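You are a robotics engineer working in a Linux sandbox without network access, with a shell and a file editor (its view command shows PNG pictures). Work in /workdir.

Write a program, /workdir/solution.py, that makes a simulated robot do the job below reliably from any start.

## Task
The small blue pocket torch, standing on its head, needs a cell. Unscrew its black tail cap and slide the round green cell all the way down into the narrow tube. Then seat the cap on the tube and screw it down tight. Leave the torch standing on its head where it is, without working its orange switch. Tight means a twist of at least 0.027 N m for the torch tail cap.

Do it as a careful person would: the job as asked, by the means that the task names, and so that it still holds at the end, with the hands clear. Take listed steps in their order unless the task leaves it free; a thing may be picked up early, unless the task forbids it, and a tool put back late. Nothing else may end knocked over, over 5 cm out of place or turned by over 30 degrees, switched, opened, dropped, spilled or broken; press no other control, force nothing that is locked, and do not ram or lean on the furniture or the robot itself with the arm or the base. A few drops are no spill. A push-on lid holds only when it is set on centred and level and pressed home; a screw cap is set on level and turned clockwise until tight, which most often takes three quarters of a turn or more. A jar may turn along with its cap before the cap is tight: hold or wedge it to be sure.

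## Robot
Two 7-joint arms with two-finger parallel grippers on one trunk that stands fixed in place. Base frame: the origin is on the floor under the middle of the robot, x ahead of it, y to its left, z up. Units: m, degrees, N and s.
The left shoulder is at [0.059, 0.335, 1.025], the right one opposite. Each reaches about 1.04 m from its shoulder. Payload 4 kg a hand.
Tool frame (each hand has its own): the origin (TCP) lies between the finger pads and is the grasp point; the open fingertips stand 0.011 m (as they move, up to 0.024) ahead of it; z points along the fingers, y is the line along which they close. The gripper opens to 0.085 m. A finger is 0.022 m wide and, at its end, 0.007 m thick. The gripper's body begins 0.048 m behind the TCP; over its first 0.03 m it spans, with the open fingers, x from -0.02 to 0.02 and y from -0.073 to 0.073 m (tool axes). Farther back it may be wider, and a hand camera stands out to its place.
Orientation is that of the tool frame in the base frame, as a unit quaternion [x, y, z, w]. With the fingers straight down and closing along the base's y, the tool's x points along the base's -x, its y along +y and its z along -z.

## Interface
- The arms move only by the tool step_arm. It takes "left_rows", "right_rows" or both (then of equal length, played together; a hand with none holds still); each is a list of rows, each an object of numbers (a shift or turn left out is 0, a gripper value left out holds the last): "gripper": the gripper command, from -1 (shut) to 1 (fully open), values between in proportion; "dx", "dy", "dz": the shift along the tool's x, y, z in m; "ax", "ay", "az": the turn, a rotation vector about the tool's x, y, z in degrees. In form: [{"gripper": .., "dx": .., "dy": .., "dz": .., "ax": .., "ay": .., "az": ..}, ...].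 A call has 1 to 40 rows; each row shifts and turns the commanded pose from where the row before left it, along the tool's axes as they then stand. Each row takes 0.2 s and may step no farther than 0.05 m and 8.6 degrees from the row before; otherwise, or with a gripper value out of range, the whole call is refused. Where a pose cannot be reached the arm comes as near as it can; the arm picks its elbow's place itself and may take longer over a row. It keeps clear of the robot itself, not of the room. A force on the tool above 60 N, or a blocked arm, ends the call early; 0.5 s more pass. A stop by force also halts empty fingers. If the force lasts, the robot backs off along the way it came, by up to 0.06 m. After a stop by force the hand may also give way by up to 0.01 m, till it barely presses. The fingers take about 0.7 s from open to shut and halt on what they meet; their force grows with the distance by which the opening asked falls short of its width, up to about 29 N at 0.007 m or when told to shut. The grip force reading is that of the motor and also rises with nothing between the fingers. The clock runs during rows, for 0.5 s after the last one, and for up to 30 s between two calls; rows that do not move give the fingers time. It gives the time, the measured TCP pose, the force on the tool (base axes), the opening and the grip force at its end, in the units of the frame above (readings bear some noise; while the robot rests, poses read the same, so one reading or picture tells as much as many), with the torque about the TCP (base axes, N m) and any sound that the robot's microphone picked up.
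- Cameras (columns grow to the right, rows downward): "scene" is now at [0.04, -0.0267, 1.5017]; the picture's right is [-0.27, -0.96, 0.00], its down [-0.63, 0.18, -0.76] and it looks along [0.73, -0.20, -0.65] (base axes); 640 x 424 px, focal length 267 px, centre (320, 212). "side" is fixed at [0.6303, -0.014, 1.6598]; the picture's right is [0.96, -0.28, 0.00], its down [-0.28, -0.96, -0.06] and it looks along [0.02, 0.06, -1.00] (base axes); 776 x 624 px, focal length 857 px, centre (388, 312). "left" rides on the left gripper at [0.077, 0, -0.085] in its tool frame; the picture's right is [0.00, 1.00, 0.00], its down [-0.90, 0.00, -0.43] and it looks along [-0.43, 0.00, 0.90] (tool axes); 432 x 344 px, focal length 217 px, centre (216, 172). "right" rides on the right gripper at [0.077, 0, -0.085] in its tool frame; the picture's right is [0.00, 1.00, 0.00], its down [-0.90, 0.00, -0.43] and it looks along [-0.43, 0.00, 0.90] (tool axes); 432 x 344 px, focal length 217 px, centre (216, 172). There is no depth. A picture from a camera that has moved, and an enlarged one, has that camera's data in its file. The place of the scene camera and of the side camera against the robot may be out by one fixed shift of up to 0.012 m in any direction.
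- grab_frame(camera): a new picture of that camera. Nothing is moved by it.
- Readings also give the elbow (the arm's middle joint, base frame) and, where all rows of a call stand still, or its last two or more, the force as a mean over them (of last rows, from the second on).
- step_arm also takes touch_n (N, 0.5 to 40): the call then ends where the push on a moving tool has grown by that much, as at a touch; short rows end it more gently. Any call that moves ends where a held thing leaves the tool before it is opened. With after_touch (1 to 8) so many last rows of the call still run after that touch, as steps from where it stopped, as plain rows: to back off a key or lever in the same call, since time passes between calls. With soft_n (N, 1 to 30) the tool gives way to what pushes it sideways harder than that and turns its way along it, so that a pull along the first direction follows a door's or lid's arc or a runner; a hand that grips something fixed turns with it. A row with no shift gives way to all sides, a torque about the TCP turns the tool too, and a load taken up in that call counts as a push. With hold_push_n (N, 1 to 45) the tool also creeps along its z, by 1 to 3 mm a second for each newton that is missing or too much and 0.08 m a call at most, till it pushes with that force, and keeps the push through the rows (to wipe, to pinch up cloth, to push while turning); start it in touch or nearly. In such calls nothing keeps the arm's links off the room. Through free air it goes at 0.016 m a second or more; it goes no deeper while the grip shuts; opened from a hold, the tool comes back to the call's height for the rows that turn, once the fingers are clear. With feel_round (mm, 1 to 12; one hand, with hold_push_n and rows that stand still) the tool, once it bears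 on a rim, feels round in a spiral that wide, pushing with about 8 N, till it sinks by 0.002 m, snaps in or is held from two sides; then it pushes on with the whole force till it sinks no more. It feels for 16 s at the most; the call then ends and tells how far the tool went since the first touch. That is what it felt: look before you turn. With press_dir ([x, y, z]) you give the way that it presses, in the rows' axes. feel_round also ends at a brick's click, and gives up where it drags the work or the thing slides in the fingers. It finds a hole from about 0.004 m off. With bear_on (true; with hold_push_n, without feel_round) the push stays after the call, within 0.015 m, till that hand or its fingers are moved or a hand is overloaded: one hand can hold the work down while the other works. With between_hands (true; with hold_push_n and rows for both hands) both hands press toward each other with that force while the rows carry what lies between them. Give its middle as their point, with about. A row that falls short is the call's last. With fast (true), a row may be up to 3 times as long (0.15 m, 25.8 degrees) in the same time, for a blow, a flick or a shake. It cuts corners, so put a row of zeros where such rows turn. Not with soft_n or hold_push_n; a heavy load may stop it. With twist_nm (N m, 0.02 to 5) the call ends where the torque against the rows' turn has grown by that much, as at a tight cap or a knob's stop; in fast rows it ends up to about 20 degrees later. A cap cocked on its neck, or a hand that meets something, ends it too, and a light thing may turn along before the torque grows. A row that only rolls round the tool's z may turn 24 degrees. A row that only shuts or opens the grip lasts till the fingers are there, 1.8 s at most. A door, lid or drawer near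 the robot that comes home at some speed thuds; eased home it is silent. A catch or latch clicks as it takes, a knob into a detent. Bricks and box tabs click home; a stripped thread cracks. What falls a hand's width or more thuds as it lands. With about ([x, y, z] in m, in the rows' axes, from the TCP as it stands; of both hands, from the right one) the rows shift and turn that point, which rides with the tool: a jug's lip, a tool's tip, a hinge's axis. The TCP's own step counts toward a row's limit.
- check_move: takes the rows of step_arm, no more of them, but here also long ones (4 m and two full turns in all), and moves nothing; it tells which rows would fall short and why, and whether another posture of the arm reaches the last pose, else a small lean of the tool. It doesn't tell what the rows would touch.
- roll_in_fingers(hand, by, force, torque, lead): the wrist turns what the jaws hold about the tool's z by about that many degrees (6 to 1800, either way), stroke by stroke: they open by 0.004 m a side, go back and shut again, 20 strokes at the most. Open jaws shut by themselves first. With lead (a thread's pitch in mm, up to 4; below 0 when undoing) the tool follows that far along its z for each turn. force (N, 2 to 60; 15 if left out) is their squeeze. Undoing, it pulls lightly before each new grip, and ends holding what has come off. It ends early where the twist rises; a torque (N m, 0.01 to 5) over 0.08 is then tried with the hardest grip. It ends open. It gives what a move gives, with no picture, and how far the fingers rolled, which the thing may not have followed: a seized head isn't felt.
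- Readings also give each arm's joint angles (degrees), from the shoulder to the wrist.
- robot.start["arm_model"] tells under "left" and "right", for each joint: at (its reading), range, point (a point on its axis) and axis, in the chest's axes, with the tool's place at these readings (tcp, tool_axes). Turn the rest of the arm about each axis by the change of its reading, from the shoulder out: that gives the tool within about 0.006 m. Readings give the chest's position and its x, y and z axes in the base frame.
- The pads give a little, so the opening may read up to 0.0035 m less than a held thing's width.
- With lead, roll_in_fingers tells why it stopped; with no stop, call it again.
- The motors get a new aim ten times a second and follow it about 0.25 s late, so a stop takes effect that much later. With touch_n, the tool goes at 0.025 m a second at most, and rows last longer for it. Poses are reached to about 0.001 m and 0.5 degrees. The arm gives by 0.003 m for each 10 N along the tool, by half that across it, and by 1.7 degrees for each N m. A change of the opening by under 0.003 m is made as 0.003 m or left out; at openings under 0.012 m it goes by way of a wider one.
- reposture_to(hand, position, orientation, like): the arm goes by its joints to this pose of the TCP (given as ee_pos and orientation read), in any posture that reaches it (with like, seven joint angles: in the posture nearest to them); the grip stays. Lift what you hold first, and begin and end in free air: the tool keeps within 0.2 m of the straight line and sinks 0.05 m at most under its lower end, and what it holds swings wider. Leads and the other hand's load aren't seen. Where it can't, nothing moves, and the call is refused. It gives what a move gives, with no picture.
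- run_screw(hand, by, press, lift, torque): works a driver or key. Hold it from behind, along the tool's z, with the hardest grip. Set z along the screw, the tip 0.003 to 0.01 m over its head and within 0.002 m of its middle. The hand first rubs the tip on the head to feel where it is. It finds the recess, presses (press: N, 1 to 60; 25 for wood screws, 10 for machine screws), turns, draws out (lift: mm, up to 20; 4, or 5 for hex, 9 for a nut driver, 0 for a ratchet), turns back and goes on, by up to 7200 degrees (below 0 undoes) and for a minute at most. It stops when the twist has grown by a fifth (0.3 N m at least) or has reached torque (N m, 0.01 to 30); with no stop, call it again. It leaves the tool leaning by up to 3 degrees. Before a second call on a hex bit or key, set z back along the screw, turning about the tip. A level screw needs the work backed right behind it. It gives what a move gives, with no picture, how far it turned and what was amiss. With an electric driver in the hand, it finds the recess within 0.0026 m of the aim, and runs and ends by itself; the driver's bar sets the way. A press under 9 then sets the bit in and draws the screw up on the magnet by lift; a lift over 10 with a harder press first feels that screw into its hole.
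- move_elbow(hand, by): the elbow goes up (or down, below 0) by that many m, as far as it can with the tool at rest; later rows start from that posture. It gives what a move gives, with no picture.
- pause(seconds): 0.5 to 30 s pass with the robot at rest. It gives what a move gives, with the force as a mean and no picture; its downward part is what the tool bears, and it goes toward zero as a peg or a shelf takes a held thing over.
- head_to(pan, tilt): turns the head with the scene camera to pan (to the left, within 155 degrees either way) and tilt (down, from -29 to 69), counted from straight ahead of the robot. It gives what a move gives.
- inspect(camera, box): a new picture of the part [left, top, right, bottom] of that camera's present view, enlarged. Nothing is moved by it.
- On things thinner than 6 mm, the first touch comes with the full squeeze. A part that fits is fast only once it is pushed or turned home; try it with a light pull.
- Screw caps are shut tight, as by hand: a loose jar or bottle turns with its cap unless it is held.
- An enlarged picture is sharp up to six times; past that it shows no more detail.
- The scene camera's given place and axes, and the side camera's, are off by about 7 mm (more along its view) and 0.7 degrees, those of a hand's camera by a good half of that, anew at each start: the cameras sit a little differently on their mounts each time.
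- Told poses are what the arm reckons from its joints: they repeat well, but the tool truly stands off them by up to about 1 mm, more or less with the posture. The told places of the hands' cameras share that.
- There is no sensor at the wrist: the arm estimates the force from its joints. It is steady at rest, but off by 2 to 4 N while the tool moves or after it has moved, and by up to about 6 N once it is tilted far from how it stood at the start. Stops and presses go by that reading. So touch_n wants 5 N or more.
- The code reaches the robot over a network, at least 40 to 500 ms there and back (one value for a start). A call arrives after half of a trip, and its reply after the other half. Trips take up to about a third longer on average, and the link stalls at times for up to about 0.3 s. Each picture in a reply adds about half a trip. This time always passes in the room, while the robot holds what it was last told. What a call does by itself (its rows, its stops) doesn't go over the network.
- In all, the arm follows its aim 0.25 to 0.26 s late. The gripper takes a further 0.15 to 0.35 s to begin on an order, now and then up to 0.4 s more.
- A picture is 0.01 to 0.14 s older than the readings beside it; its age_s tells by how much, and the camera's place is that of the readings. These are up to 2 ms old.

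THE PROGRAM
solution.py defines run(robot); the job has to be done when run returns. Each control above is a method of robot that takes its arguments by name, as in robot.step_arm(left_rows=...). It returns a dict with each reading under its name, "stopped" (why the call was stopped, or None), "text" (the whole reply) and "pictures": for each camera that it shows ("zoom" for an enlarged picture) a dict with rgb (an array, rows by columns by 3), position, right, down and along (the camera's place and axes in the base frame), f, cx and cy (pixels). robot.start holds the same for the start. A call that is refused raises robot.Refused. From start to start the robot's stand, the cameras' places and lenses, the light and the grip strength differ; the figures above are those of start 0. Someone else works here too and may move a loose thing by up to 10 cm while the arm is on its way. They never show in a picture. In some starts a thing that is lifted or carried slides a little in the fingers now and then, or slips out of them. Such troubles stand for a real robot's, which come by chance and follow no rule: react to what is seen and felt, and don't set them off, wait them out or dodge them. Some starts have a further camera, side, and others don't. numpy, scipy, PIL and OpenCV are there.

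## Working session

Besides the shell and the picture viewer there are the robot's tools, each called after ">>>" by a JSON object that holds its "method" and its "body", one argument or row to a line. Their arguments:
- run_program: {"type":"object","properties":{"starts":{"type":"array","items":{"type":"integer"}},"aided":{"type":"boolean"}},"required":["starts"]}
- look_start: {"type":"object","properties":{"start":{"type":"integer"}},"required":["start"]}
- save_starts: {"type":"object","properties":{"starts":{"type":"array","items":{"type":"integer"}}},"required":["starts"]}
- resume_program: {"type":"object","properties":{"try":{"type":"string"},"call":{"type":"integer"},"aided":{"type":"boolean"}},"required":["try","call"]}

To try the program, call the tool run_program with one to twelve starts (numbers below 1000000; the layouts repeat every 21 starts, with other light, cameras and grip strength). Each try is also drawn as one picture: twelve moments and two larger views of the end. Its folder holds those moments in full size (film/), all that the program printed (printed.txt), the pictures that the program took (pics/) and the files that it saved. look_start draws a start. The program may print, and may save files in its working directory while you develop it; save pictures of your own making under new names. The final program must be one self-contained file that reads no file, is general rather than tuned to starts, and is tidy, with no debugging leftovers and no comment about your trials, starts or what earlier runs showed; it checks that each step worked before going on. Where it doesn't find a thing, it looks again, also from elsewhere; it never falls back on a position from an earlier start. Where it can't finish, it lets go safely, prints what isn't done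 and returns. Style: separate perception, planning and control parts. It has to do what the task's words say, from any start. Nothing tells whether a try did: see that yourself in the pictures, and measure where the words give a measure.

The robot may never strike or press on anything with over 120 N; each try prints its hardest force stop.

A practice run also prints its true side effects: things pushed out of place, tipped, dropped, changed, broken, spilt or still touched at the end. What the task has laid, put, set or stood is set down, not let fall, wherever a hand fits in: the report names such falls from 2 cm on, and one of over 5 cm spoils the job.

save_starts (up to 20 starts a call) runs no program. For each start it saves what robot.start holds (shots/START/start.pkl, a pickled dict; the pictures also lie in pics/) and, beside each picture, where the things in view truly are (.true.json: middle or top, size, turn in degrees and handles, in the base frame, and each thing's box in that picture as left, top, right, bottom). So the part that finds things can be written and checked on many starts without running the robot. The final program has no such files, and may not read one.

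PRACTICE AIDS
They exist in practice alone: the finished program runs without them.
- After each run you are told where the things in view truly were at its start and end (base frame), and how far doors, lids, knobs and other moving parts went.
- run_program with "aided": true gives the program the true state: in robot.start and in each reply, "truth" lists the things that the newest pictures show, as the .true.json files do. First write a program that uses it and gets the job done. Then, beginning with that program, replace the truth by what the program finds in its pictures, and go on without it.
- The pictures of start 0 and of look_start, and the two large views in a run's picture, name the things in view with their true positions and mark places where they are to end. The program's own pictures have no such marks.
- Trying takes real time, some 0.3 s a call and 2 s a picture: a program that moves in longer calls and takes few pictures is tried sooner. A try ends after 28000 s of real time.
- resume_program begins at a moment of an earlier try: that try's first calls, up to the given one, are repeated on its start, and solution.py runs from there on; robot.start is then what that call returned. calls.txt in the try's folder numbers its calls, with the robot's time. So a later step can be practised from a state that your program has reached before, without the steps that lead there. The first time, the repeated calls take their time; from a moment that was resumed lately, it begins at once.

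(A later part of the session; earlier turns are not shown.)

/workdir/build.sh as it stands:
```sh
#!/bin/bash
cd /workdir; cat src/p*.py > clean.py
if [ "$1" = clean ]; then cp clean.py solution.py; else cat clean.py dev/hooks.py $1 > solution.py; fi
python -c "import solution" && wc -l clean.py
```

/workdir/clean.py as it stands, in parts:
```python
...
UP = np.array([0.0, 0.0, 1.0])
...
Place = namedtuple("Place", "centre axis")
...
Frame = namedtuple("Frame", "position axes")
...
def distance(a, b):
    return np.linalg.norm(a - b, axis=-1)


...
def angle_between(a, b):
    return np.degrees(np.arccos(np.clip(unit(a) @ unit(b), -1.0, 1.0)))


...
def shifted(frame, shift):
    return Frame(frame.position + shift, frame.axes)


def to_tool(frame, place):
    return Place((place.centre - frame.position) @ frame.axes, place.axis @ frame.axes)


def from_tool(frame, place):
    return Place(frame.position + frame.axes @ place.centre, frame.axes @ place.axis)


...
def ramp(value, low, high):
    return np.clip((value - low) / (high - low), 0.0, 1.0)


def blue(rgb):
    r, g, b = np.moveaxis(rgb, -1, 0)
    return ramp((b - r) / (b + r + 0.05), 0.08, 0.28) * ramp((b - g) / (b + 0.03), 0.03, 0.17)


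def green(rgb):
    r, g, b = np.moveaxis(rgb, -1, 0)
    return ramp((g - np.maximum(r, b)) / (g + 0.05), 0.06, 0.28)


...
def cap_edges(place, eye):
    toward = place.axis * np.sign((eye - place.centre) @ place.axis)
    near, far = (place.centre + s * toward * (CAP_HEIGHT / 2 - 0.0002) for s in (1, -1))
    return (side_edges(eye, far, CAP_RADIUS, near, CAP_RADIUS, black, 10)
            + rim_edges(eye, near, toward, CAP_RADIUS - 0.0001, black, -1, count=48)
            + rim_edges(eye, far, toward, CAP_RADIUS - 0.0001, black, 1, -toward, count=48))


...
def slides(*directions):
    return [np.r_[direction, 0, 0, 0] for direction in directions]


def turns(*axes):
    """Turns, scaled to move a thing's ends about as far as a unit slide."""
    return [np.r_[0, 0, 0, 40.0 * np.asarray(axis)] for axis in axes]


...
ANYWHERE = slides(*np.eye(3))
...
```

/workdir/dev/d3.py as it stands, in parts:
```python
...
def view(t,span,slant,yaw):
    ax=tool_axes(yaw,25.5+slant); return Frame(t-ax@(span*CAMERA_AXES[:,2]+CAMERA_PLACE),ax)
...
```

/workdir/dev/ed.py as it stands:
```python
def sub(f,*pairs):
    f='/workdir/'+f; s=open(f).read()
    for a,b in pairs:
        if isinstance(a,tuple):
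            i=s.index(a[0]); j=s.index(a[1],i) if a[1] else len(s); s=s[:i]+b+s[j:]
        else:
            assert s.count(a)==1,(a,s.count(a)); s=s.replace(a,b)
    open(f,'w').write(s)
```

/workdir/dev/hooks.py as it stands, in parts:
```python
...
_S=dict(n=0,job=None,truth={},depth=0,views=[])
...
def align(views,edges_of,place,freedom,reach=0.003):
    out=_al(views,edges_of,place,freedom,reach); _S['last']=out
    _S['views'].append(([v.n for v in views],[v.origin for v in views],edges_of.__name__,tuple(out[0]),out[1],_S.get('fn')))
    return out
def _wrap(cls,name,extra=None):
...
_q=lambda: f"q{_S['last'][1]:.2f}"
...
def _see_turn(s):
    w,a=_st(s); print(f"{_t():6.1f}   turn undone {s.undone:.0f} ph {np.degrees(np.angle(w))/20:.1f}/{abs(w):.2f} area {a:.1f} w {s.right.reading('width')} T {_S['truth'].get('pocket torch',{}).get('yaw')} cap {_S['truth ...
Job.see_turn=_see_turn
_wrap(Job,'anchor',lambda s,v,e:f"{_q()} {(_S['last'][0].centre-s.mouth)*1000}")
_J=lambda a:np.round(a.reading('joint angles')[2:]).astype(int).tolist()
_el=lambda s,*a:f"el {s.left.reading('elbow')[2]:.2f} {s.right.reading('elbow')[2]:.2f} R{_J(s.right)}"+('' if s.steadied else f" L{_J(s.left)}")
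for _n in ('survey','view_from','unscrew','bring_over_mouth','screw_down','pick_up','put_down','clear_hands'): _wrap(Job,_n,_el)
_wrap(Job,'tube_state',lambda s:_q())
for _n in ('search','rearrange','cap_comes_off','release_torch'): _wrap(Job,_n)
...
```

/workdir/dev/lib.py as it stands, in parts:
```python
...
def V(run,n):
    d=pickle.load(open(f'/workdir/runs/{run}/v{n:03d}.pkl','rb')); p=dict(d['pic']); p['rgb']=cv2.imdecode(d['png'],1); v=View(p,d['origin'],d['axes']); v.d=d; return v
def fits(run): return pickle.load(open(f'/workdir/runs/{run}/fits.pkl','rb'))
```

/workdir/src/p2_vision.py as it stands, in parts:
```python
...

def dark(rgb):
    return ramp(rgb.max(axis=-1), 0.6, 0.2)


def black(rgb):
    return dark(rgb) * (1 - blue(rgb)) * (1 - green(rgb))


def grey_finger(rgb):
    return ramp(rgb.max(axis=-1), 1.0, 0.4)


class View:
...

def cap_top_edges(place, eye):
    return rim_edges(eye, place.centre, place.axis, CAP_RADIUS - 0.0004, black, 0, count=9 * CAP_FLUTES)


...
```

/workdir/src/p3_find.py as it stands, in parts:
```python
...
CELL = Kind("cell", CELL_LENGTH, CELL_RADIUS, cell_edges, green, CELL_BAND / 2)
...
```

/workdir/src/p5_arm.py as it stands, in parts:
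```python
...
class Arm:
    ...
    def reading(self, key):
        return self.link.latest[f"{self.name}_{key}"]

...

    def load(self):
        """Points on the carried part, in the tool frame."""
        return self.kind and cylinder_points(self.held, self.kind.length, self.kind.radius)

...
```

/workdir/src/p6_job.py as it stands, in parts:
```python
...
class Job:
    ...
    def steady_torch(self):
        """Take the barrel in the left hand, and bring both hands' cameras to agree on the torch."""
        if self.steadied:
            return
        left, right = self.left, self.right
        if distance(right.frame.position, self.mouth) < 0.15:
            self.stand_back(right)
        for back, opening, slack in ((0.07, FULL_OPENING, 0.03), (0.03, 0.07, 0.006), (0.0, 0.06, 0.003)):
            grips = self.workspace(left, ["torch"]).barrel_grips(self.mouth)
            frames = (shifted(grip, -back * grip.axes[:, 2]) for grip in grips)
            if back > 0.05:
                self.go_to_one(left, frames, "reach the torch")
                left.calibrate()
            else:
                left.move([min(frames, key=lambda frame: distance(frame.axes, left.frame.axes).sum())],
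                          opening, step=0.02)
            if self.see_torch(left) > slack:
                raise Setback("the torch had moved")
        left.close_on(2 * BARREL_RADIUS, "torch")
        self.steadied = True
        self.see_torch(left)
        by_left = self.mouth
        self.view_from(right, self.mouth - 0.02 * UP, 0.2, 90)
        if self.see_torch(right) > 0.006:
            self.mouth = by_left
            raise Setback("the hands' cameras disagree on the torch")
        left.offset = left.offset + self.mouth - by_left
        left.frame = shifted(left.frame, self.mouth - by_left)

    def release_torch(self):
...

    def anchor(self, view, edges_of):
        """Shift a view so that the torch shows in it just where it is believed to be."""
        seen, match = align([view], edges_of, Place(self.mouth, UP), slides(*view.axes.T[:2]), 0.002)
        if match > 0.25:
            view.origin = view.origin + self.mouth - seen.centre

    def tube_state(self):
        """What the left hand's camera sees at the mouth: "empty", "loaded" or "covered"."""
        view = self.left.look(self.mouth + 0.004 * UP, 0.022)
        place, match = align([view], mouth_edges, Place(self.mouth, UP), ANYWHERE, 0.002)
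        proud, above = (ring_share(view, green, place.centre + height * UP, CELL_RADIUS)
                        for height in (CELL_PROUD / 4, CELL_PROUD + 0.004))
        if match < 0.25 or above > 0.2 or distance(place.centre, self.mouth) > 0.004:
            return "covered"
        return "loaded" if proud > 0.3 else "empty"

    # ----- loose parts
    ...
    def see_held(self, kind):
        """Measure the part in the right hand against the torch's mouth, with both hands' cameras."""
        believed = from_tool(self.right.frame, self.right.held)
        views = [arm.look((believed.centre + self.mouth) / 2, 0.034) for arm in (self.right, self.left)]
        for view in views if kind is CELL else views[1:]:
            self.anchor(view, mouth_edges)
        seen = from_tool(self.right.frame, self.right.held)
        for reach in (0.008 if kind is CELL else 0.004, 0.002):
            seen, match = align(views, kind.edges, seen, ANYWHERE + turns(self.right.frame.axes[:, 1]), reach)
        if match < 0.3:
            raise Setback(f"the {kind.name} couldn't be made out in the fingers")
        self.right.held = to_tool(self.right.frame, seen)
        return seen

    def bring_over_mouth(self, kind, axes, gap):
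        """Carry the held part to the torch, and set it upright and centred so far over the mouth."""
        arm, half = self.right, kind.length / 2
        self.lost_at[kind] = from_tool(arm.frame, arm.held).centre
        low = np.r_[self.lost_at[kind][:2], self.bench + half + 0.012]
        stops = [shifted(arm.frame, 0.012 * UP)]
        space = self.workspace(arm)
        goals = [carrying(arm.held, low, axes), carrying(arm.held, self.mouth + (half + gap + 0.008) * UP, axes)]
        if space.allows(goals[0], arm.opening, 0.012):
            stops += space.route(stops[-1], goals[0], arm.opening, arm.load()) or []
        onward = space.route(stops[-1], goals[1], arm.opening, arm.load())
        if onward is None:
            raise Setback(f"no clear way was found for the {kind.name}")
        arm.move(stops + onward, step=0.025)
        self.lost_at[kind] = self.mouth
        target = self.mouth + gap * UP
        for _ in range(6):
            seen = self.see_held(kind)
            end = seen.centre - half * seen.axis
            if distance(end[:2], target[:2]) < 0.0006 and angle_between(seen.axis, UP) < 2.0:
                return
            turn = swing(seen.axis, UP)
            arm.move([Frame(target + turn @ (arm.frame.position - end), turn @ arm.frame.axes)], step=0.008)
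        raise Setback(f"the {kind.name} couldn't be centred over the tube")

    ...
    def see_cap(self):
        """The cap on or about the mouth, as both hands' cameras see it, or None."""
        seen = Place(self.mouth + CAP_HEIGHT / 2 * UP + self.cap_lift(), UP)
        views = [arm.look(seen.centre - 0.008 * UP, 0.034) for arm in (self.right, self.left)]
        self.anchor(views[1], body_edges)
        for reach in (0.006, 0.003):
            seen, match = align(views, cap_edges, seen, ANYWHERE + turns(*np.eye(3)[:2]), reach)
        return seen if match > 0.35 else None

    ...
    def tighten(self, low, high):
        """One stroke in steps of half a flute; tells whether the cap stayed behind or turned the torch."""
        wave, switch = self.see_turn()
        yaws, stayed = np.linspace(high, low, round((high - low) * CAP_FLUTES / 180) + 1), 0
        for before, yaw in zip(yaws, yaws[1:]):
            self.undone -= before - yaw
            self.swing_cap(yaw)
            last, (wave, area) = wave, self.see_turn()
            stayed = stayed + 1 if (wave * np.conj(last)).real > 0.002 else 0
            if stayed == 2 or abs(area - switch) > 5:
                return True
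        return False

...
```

View /workdir/viz/m.png

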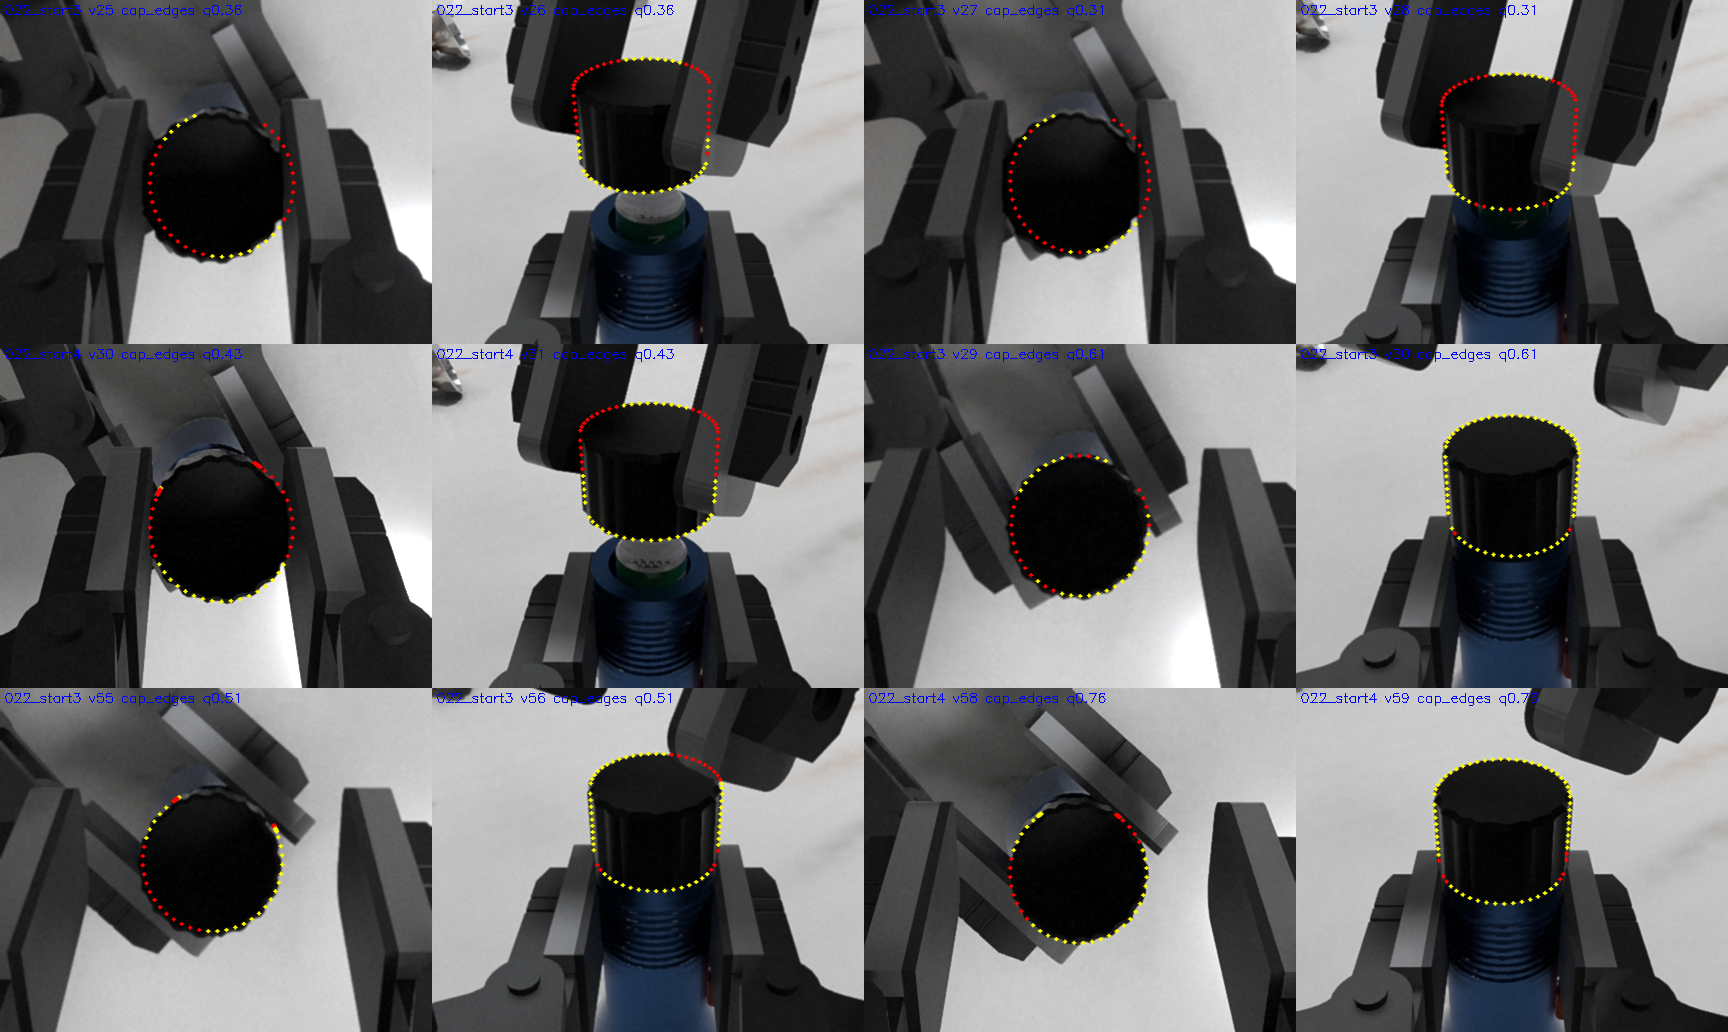

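```bash
cd /workdir/dev; cat > t.py <<'E'
from lib import *
import lib
G=lib.cap_edges.__globals__
def mk(lo,hi):
    def f(rgb): return ramp(rgb.max(axis=-1),hi,lo)*(1-blue(rgb))*(1-green(rgb))
    return f
def mklog(lo,hi):
    def f(rgb): return ramp(np.log(rgb.max(axis=-1)+0.02),np.log(hi),np.log(lo))*(1-blue(rgb))*(1-green(rgb))
    return f
cases=[('022_start3',(25,26)),('022_start3',(27,28)),('022_start4',(30,31)),('021_start3',(24,25)),('021_start4',(31,32))]
for name,t in (('old',G['black']),('.1-.25',mk(.1,.25)),('.08-.3',mk(.08,.3)),('.1-.35',mk(.1,.35)),('log',mklog(.08,.5)),('log2',mklog(.08,.35))):
    G['black']=t; print(name)
    for run,ns in cases:
        f=[f for f in fits(run) if f[0]==list(ns)][-1]; vs=[V(run,n) for n in ns]
        for v,o in zip(vs,f[1]): v.origin=o
        fr,op,held=vs[0].d['arms']['right']; fr=Frame(*fr); s0=from_tool(fr,Place(*held))
        out=[]
        for free in (ANYWHERE,slides(fr.axes[:,0],fr.axes[:,2])):
            seen=s0
            for reach in (0.004,0.002): seen,q=align(vs,cap_edges,seen,free+turns(fr.axes[:,1]),reach)
            out.append(f"{(seen.centre-s0.centre)*1000} y{to_tool(fr,seen).centre[1]*1000:.1f} t{angle_between(seen.axis,UP):.1f} q{q:.2f}")
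        print('  ',run,ns,' | '.join(out),vs[0].d['truth']['torch tail cap']['tilt'])
v=V('022_start3',26); print(v.rgb.max(axis=2)[120,80:360:6]); v=V('022_start3',25); print(v.rgb.max(axis=2)[186,100:340:5])
E
python t.py
```

```text
old
   022_start3 (25, 26) [ 1.41 -0.18 -0.63] y1.4 t1.6 q0.36 | [-0.07 -0.27 -0.19] y0.0 t1.0 q0.38 0
   022_start3 (27, 28) [ 0.05 -0.07 -0.36] y1.5 t0.2 q0.31 | [ 0.01  0.06 -0.28] y1.4 t0.1 q0.30 2
   022_start4 (30, 31) [0.57 0.56 0.4 ] y0.4 t1.6 q0.43 | [0.26 0.96 0.71] y-0.0 t0.4 q0.39 0
   021_start3 (24, 25) [-0.4   0.05 -2.78] y-0.2 t15.5 q0.23 | [-0.37 -0.11 -2.88] y-0.0 t15.3 q0.23 0
   021_start4 (31, 32) [-0.34  3.21  1.11] y-3.2 t11.2 q0.29 | [ 0.15  0.04 -1.12] y-0.0 t9.0 q0.23 0
.1-.25
   022_start3 (25, 26) [-0.09 -0.03  0.04] y-0.1 t2.5 q0.53 | [-0.01 -0.04  0.02] y0.0 t2.2 q0.52 0
   022_start3 (27, 28) [-1.52  0.12  0.44] y-0.1 t4.5 q0.53 | [-0.39 -1.45 -1.26] y1.4 t3.1 q0.35 2
   022_start4 (30, 31) [0.27 0.37 0.3 ] y0.2 t2.0 q0.63 | [0.08 0.29 0.29] y0.0 t2.3 q0.61 0
   021_start3 (24, 25) [-0.2  -0.03  0.35] y-0.0 t1.8 q0.47 | [-0.18 -0.05  0.38] y0.0 t2.3 q0.47 0
   021_start4 (31, 32) [-0.1  -0.08 -1.09] y0.1 t5.8 q0.46 | [-0.08 -0.02 -0.99] y0.0 t5.7 q0.47 0
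.08-.3
   022_start3 (25, 26) [-0.1  -0.08  0.03] y-0.1 t2.5 q0.53 | [-0.02 -0.06  0.02] y0.0 t2.4 q0.53 0
   022_start3 (27, 28) [-1.59 -0.12 -0.02] y-0.1 t2.1 q0.52 | [-0.37 -1.37 -1.23] y1.4 t3.1 q0.36 2
   022_start4 (30, 31) [0.59 0.74 0.54] y0.4 t1.0 q0.56 | [0.09 0.32 0.28] y-0.0 t2.7 q0.66 0
   021_start3 (24, 25) [-0.51  0.11 -2.63] y-0.3 t11.3 q0.34 | [-0.6  -0.17 -2.81] y0.0 t10.8 q0.31 0
   021_start4 (31, 32) [-0.09 -0.08 -1.09] y0.1 t5.8 q0.46 | [-0.08 -0.02 -1.03] y0.0 t5.8 q0.45 0
.1-.35
   022_start3 (25, 26) [-0.1  -0.12  0.01] y-0.1 t2.4 q0.51 | [-0.07 -0.27 -0.22] y0.0 t0.8 q0.50 0
   022_start3 (27, 28) [-1.68 -0.48 -0.33] y-0.1 t0.1 q0.47 | [-0.28 -1.05 -1.04] y1.4 t2.7 q0.34 2
   022_start4 (30, 31) [0.56 0.71 0.53] y0.4 t0.9 q0.53 | [0.07 0.28 0.25] y0.0 t2.7 q0.53 0
   021_start3 (24, 25) [-0.45  0.08 -2.67] y-0.2 t12.1 q0.28 | [-0.44 -0.13 -2.8 ] y0.0 t12.9 q0.27 0
   021_start4 (31, 32) [-0.06 -0.08 -0.98] y0.1 t5.2 q0.42 | [-0.03 -0.01 -1.  ] y0.0 t5.8 q0.43 0
log
   022_start3 (25, 26) [-0.1  -0.06  0.04] y-0.1 t2.5 q0.56 | [-0.08 -0.31 -0.24] y0.0 t0.6 q0.57 0
   022_start3 (27, 28) [-1.57 -0.06  0.15] y-0.1 t2.6 q0.55 | [-0.12 -0.43 -0.56] y1.4 t0.7 q0.34 2
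   022_start4 (30, 31) [0.3  0.35 0.29] y0.2 t2.2 q0.59 | [0.11 0.42 0.38] y-0.0 t1.8 q0.67 0
   021_start3 (24, 25) [-0.31 -0.01 -0.32] y-0.1 t2.2 q0.48 | [-0.29 -0.08 -0.34] y-0.0 t2.4 q0.47 0
   021_start4 (31, 32) [-0.1  -0.09 -1.04] y0.1 t5.7 q0.46 | [-0.08 -0.02 -1.  ] y0.0 t6.0 q0.45 0
log2
   022_start3 (25, 26) [-0.07  0.    0.  ] y-0.1 t2.1 q0.56 | [-0.01 -0.03 -0.01] y0.0 t2.1 q0.55 0
   022_start3 (27, 28) [-1.55  0.03  0.34] y-0.1 t3.2 q0.55 | [-0.39 -1.45 -1.19] y1.4 t3.1 q0.35 2
   022_start4 (30, 31) [0.15 0.35 0.33] y0.1 t2.5 q0.68 | [0.1  0.37 0.36] y0.0 t2.0 q0.65 0
   021_start3 (24, 25) [-0.27 -0.03 -0.16] y-0.0 t2.3 q0.51 | [-0.23 -0.06  0.21] y0.0 t1.8 q0.53 0
   021_start4 (31, 32) [-0.14 -0.11 -1.21] y0.1 t6.3 q0.48 | [-0.11 -0.03 -1.06] y0.0 t6.1 q0.47 0
[1.01 0.57 0.41 0.38 0.18 0.08 0.06 0.06 0.03 0.02 0.   0.16 0.09 0.11 0.1  0.05 0.09 0.05 0.02 0.03 0.03 0.02 0.02 0.02 0.01 0.01 0.14 0.13 0.31 0.31 0.3  0.3  0.3  0.29 0.27 0.09 0.1  0.09 0.09
 0.1  0.09 0.1  0.25 0.24 0.24 0.26 0.7 ]
[0.3  0.32 0.32 0.14 0.12 0.15 0.16 0.17 0.13 0.02 0.01 0.01 0.02 0.01 0.02 0.01 0.01 0.01 0.03 0.02 0.02 0.02 0.02 0.02 0.02 0.02 0.02 0.02 0.01 0.01 0.01 0.01 0.01 0.02 0.02 0.01 0.02 0.13 0.16
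 0.17 0.17 0.4  0.42 0.41 0.44 0.43 0.43 0.43]
```

```bash
cd /workdir/dev; cat > e.py <<'E'
from ed import sub
sub('src/p2_vision.py',('''def dark(rgb):
    return ramp(rgb.max(axis=-1), 0.6, 0.2)


def black(rgb):
    return dark(rgb) * (1 - blue(rgb)) * (1 - green(rgb))
''','''def black(rgb):
    return ramp(rgb.max(axis=-1), 0.6, 0.2) * (1 - blue(rgb)) * (1 - green(rgb))


def jet_black(rgb):
    """Darker than the fingers are."""
    return black(rgb) * ramp(np.log(rgb.max(axis=-1) + 0.02), np.log(0.4), np.log(0.08))
'''),
('''def cap_top_edges''','''def cap_by_fingers_edges(place, eye):
    return [edge._replace(tint=jet_black) for edge in cap_edges(place, eye)]


def cap_top_edges'''))
sub('src/p5_arm.py',('''    def load(self):''','''    def correct(self, shift):
        """Take the hand to be so far from where it was reckoned to be."""
        self.offset, self.frame = self.offset + shift, shifted(self.frame, shift)

    def load(self):'''))
sub('src/p6_job.py',('''        left.offset = left.offset + self.mouth - by_left
        left.frame = shifted(left.frame, self.mouth - by_left)
''','''        left.correct(self.mouth - by_left)
'''),
(('    def anchor(','    def tube_state'),'''    def misfit(self, view):
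        """The shift of a view's camera that shows the open mouth just where it is believed to be."""
        seen, match = align([view], mouth_edges, Place(self.mouth, UP), slides(*view.axes.T[:2]), 0.002)
        return (self.mouth - seen.centre) * (match > 0.25)

'''),
('''            return "covered"
        return "loaded"''','''            return "covered"
        self.left.correct(self.misfit(view))
        return "loaded"'''),
('''        for view in views if kind is CELL else views[1:]:
            self.anchor(view, mouth_edges)
        seen = from_tool(self.right.frame, self.right.held)
        for reach in (0.008 if kind is CELL else 0.004, 0.002):
            seen, match = align(views, kind.edges, seen, ANYWHERE + turns(self.right.frame.axes[:, 1]), reach)
        if match < 0.3:
''','''        for view in views if kind is CELL else ():
            view.origin = view.origin + self.misfit(view)
        seen = from_tool(self.right.frame, self.right.held)
        edges_of, widest = (cell_edges, 0.008) if kind is CELL else (cap_by_fingers_edges, 0.004)
        for reach in (widest, 0.002):
            seen, match = align(views, edges_of, seen, ANYWHERE + turns(self.right.frame.axes[:, 1]), reach)
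        if match < 0.28:
'''),
('''            if distance(end[:2], target[:2]) < 0.0006 and angle_between(seen.axis, UP) < 2.0:
''','''            if distance(end[:2], target[:2]) < offset and angle_between(seen.axis, UP) < lean:
'''),
('''        target = self.mouth + gap * UP
''','''        target, (offset, lean) = self.mouth + gap * UP, (0.0006, 2.0) if kind is CELL else (0.0009, 4.0)
'''),
('''        self.anchor(views[1], body_edges)
        for reach in (0.006, 0.003):
            seen, match = align(views, cap_edges, seen,''','''        for reach in (0.006, 0.003):
            seen, match = align(views, cap_by_fingers_edges, seen,'''),
('''            if stayed == 2 or abs(area - switch) > 5:
''','''            if (stayed >= 2 and self.undone < -10) or abs(area - switch) > 5:
'''))
sub('dev/hooks.py',('''_wrap(Job,'anchor',lambda s,v,e:f"{_q()} {(_S['last'][0].centre-s.mouth)*1000}")\n''',''),
("_wrap(Job,'tube_state',lambda s:_q())","_wrap(Job,'tube_state',lambda s:_q()+f\" {(_S['last'][0].centre-s.mouth)*1000}\")"),
("w {s.right.reading('width')} T","w {s.right.reading('width')} tq {s.right.reading('wrist_torque')[2]} {s.left.reading('wrist_torque')[2]} T"))
E
python e.py; cd ..; grep -n "dark(" src/*; ./build.sh
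```

```text
1497 clean.py
```

>>> {"method": "run_program", "body": {
  "starts": [0,1,2,5],
  "aided": true
}}

```text
start 0: the program ran to its end; ended at 192 s after 156 calls; force stops 0; side effects: none; picture: runs/023_start0/film.png
truly, at the start (base frame, m): pocket torch middle [0.73, 0.1, 0.798], turned -90.0 degrees; rechargeable cell middle [0.71, -0.05, 0.767], turned 90.0 degrees; pocket torch tube top [0.73, 0.1, 0.79], turned -90.0 degrees; torch tail cap middle [0.73, 0.1, 0.844], turned -90.0 degrees; pocket torch switch middle [0.715, 0.1, 0.802], slid to -0.0 (shut 0.0, open 0.006)
truly, at the end (base frame, m): pocket torch middle [0.731, 0.101, 0.798], turned -90.0 degrees; rechargeable cell middle [0.73, 0.101, 0.815], turned 172.0 degrees; pocket torch tube top [0.731, 0.101, 0.79], turned -90.0 degrees; torch tail cap middle [0.731, 0.101, 0.844], turned -77.0 degrees; pocket torch switch middle [0.715, 0.101, 0.802], slid to -0.0 (shut 0.0, open 0.006); stylus middle [0.87, -0.301, 0.764], turned 75.0 degrees; torch reflector middle [0.961, -0.157, 0.777], turned -58.0 degrees; cell tester sliding contact middle [0.94, 0.495, 0.79], slid to 0.0 (shut 0.0, open 0.012); treble knob middle [0.899, 0.152, 0.771], turned to 50.0 degrees (shut -135.0, open 135.0); cell tester middle [0.96, 0.455, 0.776], turned -90.0 degrees; bass knob middle [0.904, 0.133, 0.771], turned to -0.0 degrees (shut -135.0, open 135.0); black lamp wire middle [0.989, -0.137, 0.782]; sponge middle [0.72, 0.7, 0.776]; red clip jaw middle [0.98, -0.079, 0.767], turned to -0.0 degrees (shut 0.0, open 14.0); yellow lamp wire middle [0.995, -0.147, 0.779]; red clip middle [0.979, -0.079, 0.764], turned 164.0 degrees
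truly, parts that move: pocket torch switch slides from 0 (shut) to 6 (open) mm: -0 at the start, -0 to -0 on the way, -0 at the end; bass knob turns from -135 (shut) to 135 (open) degrees: -0 at the start, -0 to -0 on the way, -0 at the end; volume knob turns from 0 (shut) to 270 (open) degrees: 70 at the start, 70 to 70 on the way, 70 at the end; treble knob turns from -135 (shut) to 135 (open) degrees: 50 at the start, 50 to 50 on the way, 50 at the end; red clip jaw turns from 0 (shut) to 14 (open) degrees: -0 at the start, -0 to -0 on the way, -0 at the end; cell tester sliding contact slides from 0 (shut) to 12 (open) mm: 0 at the start, 0 to 0 on the way, 0 at the end; small black clip jaw turns from 0 (shut) to 14 (open) degrees: -0 at the start, -0 to -0 on the way, -0 at the end
0 setbacks; The cell is in and the cap is tight.

start 1: the program ran to its end; ended at 210 s after 157 calls; force stops 0; side effects: none; picture: runs/023_start1/film.png
truly, at the start (base frame, m): pocket torch middle [0.68, 0.1, 0.798], turned -90.0 degrees; rechargeable cell middle [0.66, -0.05, 0.767], turned 90.0 degrees; pocket torch tube top [0.68, 0.1, 0.79], turned -90.0 degrees; torch tail cap middle [0.68, 0.1, 0.844], turned -90.0 degrees; pocket torch switch middle [0.665, 0.1, 0.802], slid to -0.0 (shut 0.0, open 0.006)
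truly, at the end (base frame, m): pocket torch middle [0.681, 0.1, 0.798], turned -89.0 degrees; rechargeable cell middle [0.68, 0.1, 0.815], turned 151.0 degrees; pocket torch tube top [0.681, 0.1, 0.79], turned -89.0 degrees; torch tail cap middle [0.681, 0.1, 0.844], turned -76.0 degrees; pocket torch switch middle [0.665, 0.099, 0.802], slid to -0.0 (shut 0.0, open 0.006); stylus middle [0.82, -0.301, 0.764], turned 75.0 degrees; torch reflector middle [0.911, -0.157, 0.777], turned -58.0 degrees; cell tester sliding contact middle [0.89, 0.495, 0.79], slid to 0.0 (shut 0.0, open 0.012); treble knob middle [0.849, 0.152, 0.771], turned to 50.0 degrees (shut -135.0, open 135.0); cell tester middle [0.91, 0.455, 0.776], turned -90.0 degrees; bass knob middle [0.854, 0.133, 0.771], turned to -0.0 degrees (shut -135.0, open 135.0); black lamp wire middle [0.939, -0.137, 0.782]; red clip jaw middle [0.93, -0.079, 0.767], turned to -0.0 degrees (shut 0.0, open 14.0); sponge middle [0.67, 0.7, 0.776]; yellow lamp wire middle [0.945, -0.147, 0.779]; red clip middle [0.929, -0.079, 0.764], turned 164.0 degrees
truly, parts that move: pocket torch switch slides from 0 (shut) to 6 (open) mm: -0 at the start, -0 to -0 on the way, -0 at the end; bass knob turns from -135 (shut) to 135 (open) degrees: -0 at the start, -0 to -0 on the way, -0 at the end; treble knob turns from -135 (shut) to 135 (open) degrees: 50 at the start, 50 to 50 on the way, 50 at the end; volume knob turns from 0 (shut) to 270 (open) degrees: 70 at the start, 70 to 70 on the way, 70 at the end; red clip jaw turns from 0 (shut) to 14 (open) degrees: -0 at the start, -0 to -0 on the way, -0 at the end; cell tester sliding contact slides from 0 (shut) to 12 (open) mm: 0 at the start, 0 to 0 on the way, 0 at the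 end; small black clip jaw turns from 0 (shut) to 14 (open) degrees: -0 at the start, -0 to -0 on the way, -0 at the end
0 setbacks; The cell is in and the cap is tight.

start 2: the program ran to its end; ended at 188 s after 160 calls; force stops 0; side effects: none; picture: runs/023_start2/film.png
truly, at the start (base frame, m): pocket torch middle [0.73, 0.05, 0.798], turned -90.0 degrees; rechargeable cell middle [0.71, -0.1, 0.767], turned 90.0 degrees; pocket torch tube top [0.73, 0.05, 0.79], turned -90.0 degrees; torch tail cap middle [0.73, 0.05, 0.844], turned -90.0 degrees
truly, at the end (base frame, m): pocket torch middle [0.73, 0.05, 0.798], turned -90.0 degrees; rechargeable cell middle [0.73, 0.05, 0.815], turned 165.0 degrees; pocket torch tube top [0.73, 0.05, 0.79], turned -90.0 degrees; torch tail cap middle [0.73, 0.05, 0.844], turned -75.0 degrees; pocket torch switch middle [0.715, 0.049, 0.802], slid to -0.0 (shut 0.0, open 0.006); stylus middle [0.87, -0.351, 0.764], turned 75.0 degrees; torch reflector middle [0.961, -0.207, 0.777], turned -58.0 degrees; cell tester sliding contact middle [0.94, 0.445, 0.79], slid to 0.0 (shut 0.0, open 0.012); treble knob middle [0.899, 0.102, 0.771], turned to 50.0 degrees (shut -135.0, open 135.0); cell tester middle [0.96, 0.405, 0.776], turned -90.0 degrees; bass knob middle [0.904, 0.083, 0.771], turned to -0.0 degrees (shut -135.0, open 135.0); black lamp wire middle [0.989, -0.187, 0.782]; sponge middle [0.72, 0.65, 0.776]; red clip jaw middle [0.98, -0.129, 0.767], turned to -0.0 degrees (shut 0.0, open 14.0); yellow lamp wire middle [0.995, -0.197, 0.779]; red clip middle [0.979, -0.129, 0.764], turned 164.0 degrees
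truly, parts that move: pocket torch switch slides from 0 (shut) to 6 (open) mm: -0 at the start, -0 to -0 on the way, -0 at the end; bass knob turns from -135 (shut) to 135 (open) degrees: -0 at the start, -0 to -0 on the way, -0 at the end; volume knob turns from 0 (shut) to 270 (open) degrees: 70 at the start, 70 to 70 on the way, 70 at the end; treble knob turns from -135 (shut) to 135 (open) degrees: 50 at the start, 50 to 50 on the way, 50 at the end; red clip jaw turns from 0 (shut) to 14 (open) degrees: -0 at the start, -0 to -0 on the way, -0 at the end; small black clip jaw turns from 0 (shut) to 14 (open) degrees: -0 at the start, -0 to -0 on the way, -0 at the end; cell tester sliding contact slides from 0 (shut) to 12 (open) mm: 0 at the start, 0 to 0 on the way, 0 at the end
0 setbacks; The cell is in and the cap is tight.

start 5: the program ran to its end; ended at 252 s after 215 calls; force stops 0; side effects: none; picture: runs/023_start5/film.png
truly, at the start (base frame, m): pocket torch middle [0.73, 0.05, 0.798], turned -90.0 degrees; rechargeable cell middle [0.71, -0.1, 0.767], turned 90.0 degrees; pocket torch tube top [0.73, 0.05, 0.79], turned -90.0 degrees; torch tail cap middle [0.73, 0.05, 0.844], turned -90.0 degrees; pocket torch switch middle [0.715, 0.05, 0.802], slid to -0.0 (shut 0.0, open 0.006)
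truly, at the end (base frame, m): pocket torch middle [0.731, 0.05, 0.798], turned -88.0 degrees; rechargeable cell middle [0.731, 0.051, 0.815], turned 131.0 degrees; pocket torch tube top [0.731, 0.05, 0.79], turned -88.0 degrees; torch tail cap middle [0.731, 0.05, 0.844], turned -74.0 degrees; pocket torch switch middle [0.716, 0.049, 0.802], slid to -0.0 (shut 0.0, open 0.006); stylus middle [0.87, -0.35, 0.764], turned 75.0 degrees; torch reflector middle [0.961, -0.207, 0.777], turned -58.0 degrees; cell tester sliding contact middle [0.94, 0.445, 0.79], slid to 0.0 (shut 0.0, open 0.012); treble knob middle [0.899, 0.102, 0.771], turned to 50.0 degrees (shut -135.0, open 135.0); cell tester middle [0.96, 0.405, 0.776], turned -90.0 degrees; bass knob middle [0.904, 0.083, 0.771], turned to -0.0 degrees (shut -135.0, open 135.0); black lamp wire middle [0.989, -0.187, 0.782]; red clip jaw middle [0.98, -0.128, 0.767], turned to -0.0 degrees (shut 0.0, open 14.0); yellow lamp wire middle [0.995, -0.197, 0.779]; sponge middle [0.72, 0.65, 0.776]; red clip middle [0.979, -0.129, 0.764], turned 164.0 degrees
truly, parts that move: pocket torch switch slides from 0 (shut) to 6 (open) mm: -0 at the start, -0 to -0 on the way, -0 at the end; bass knob turns from -135 (shut) to 135 (open) degrees: -0 at the start, -0 to -0 on the way, -0 at the end; volume knob turns from 0 (shut) to 270 (open) degrees: 70 at the start, 70 to 70 on the way, 70 at the end; treble knob turns from -135 (shut) to 135 (open) degrees: 50 at the start, 50 to 50 on the way, 50 at the end; red clip jaw turns from 0 (shut) to 14 (open) degrees: -0 at the start, -0 to -0 on the way, -0 at the end; small black clip jaw turns from 0 (shut) to 14 (open) degrees: -0 at the start, -0 to -0 on the way,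 -0 at the end; cell tester sliding contact slides from 0 (shut) to 12 (open) mm: 0 at the start, 0 to 0 on the way, 0 at the end
3 setbacks; The cell is in and the cap is tight.
```

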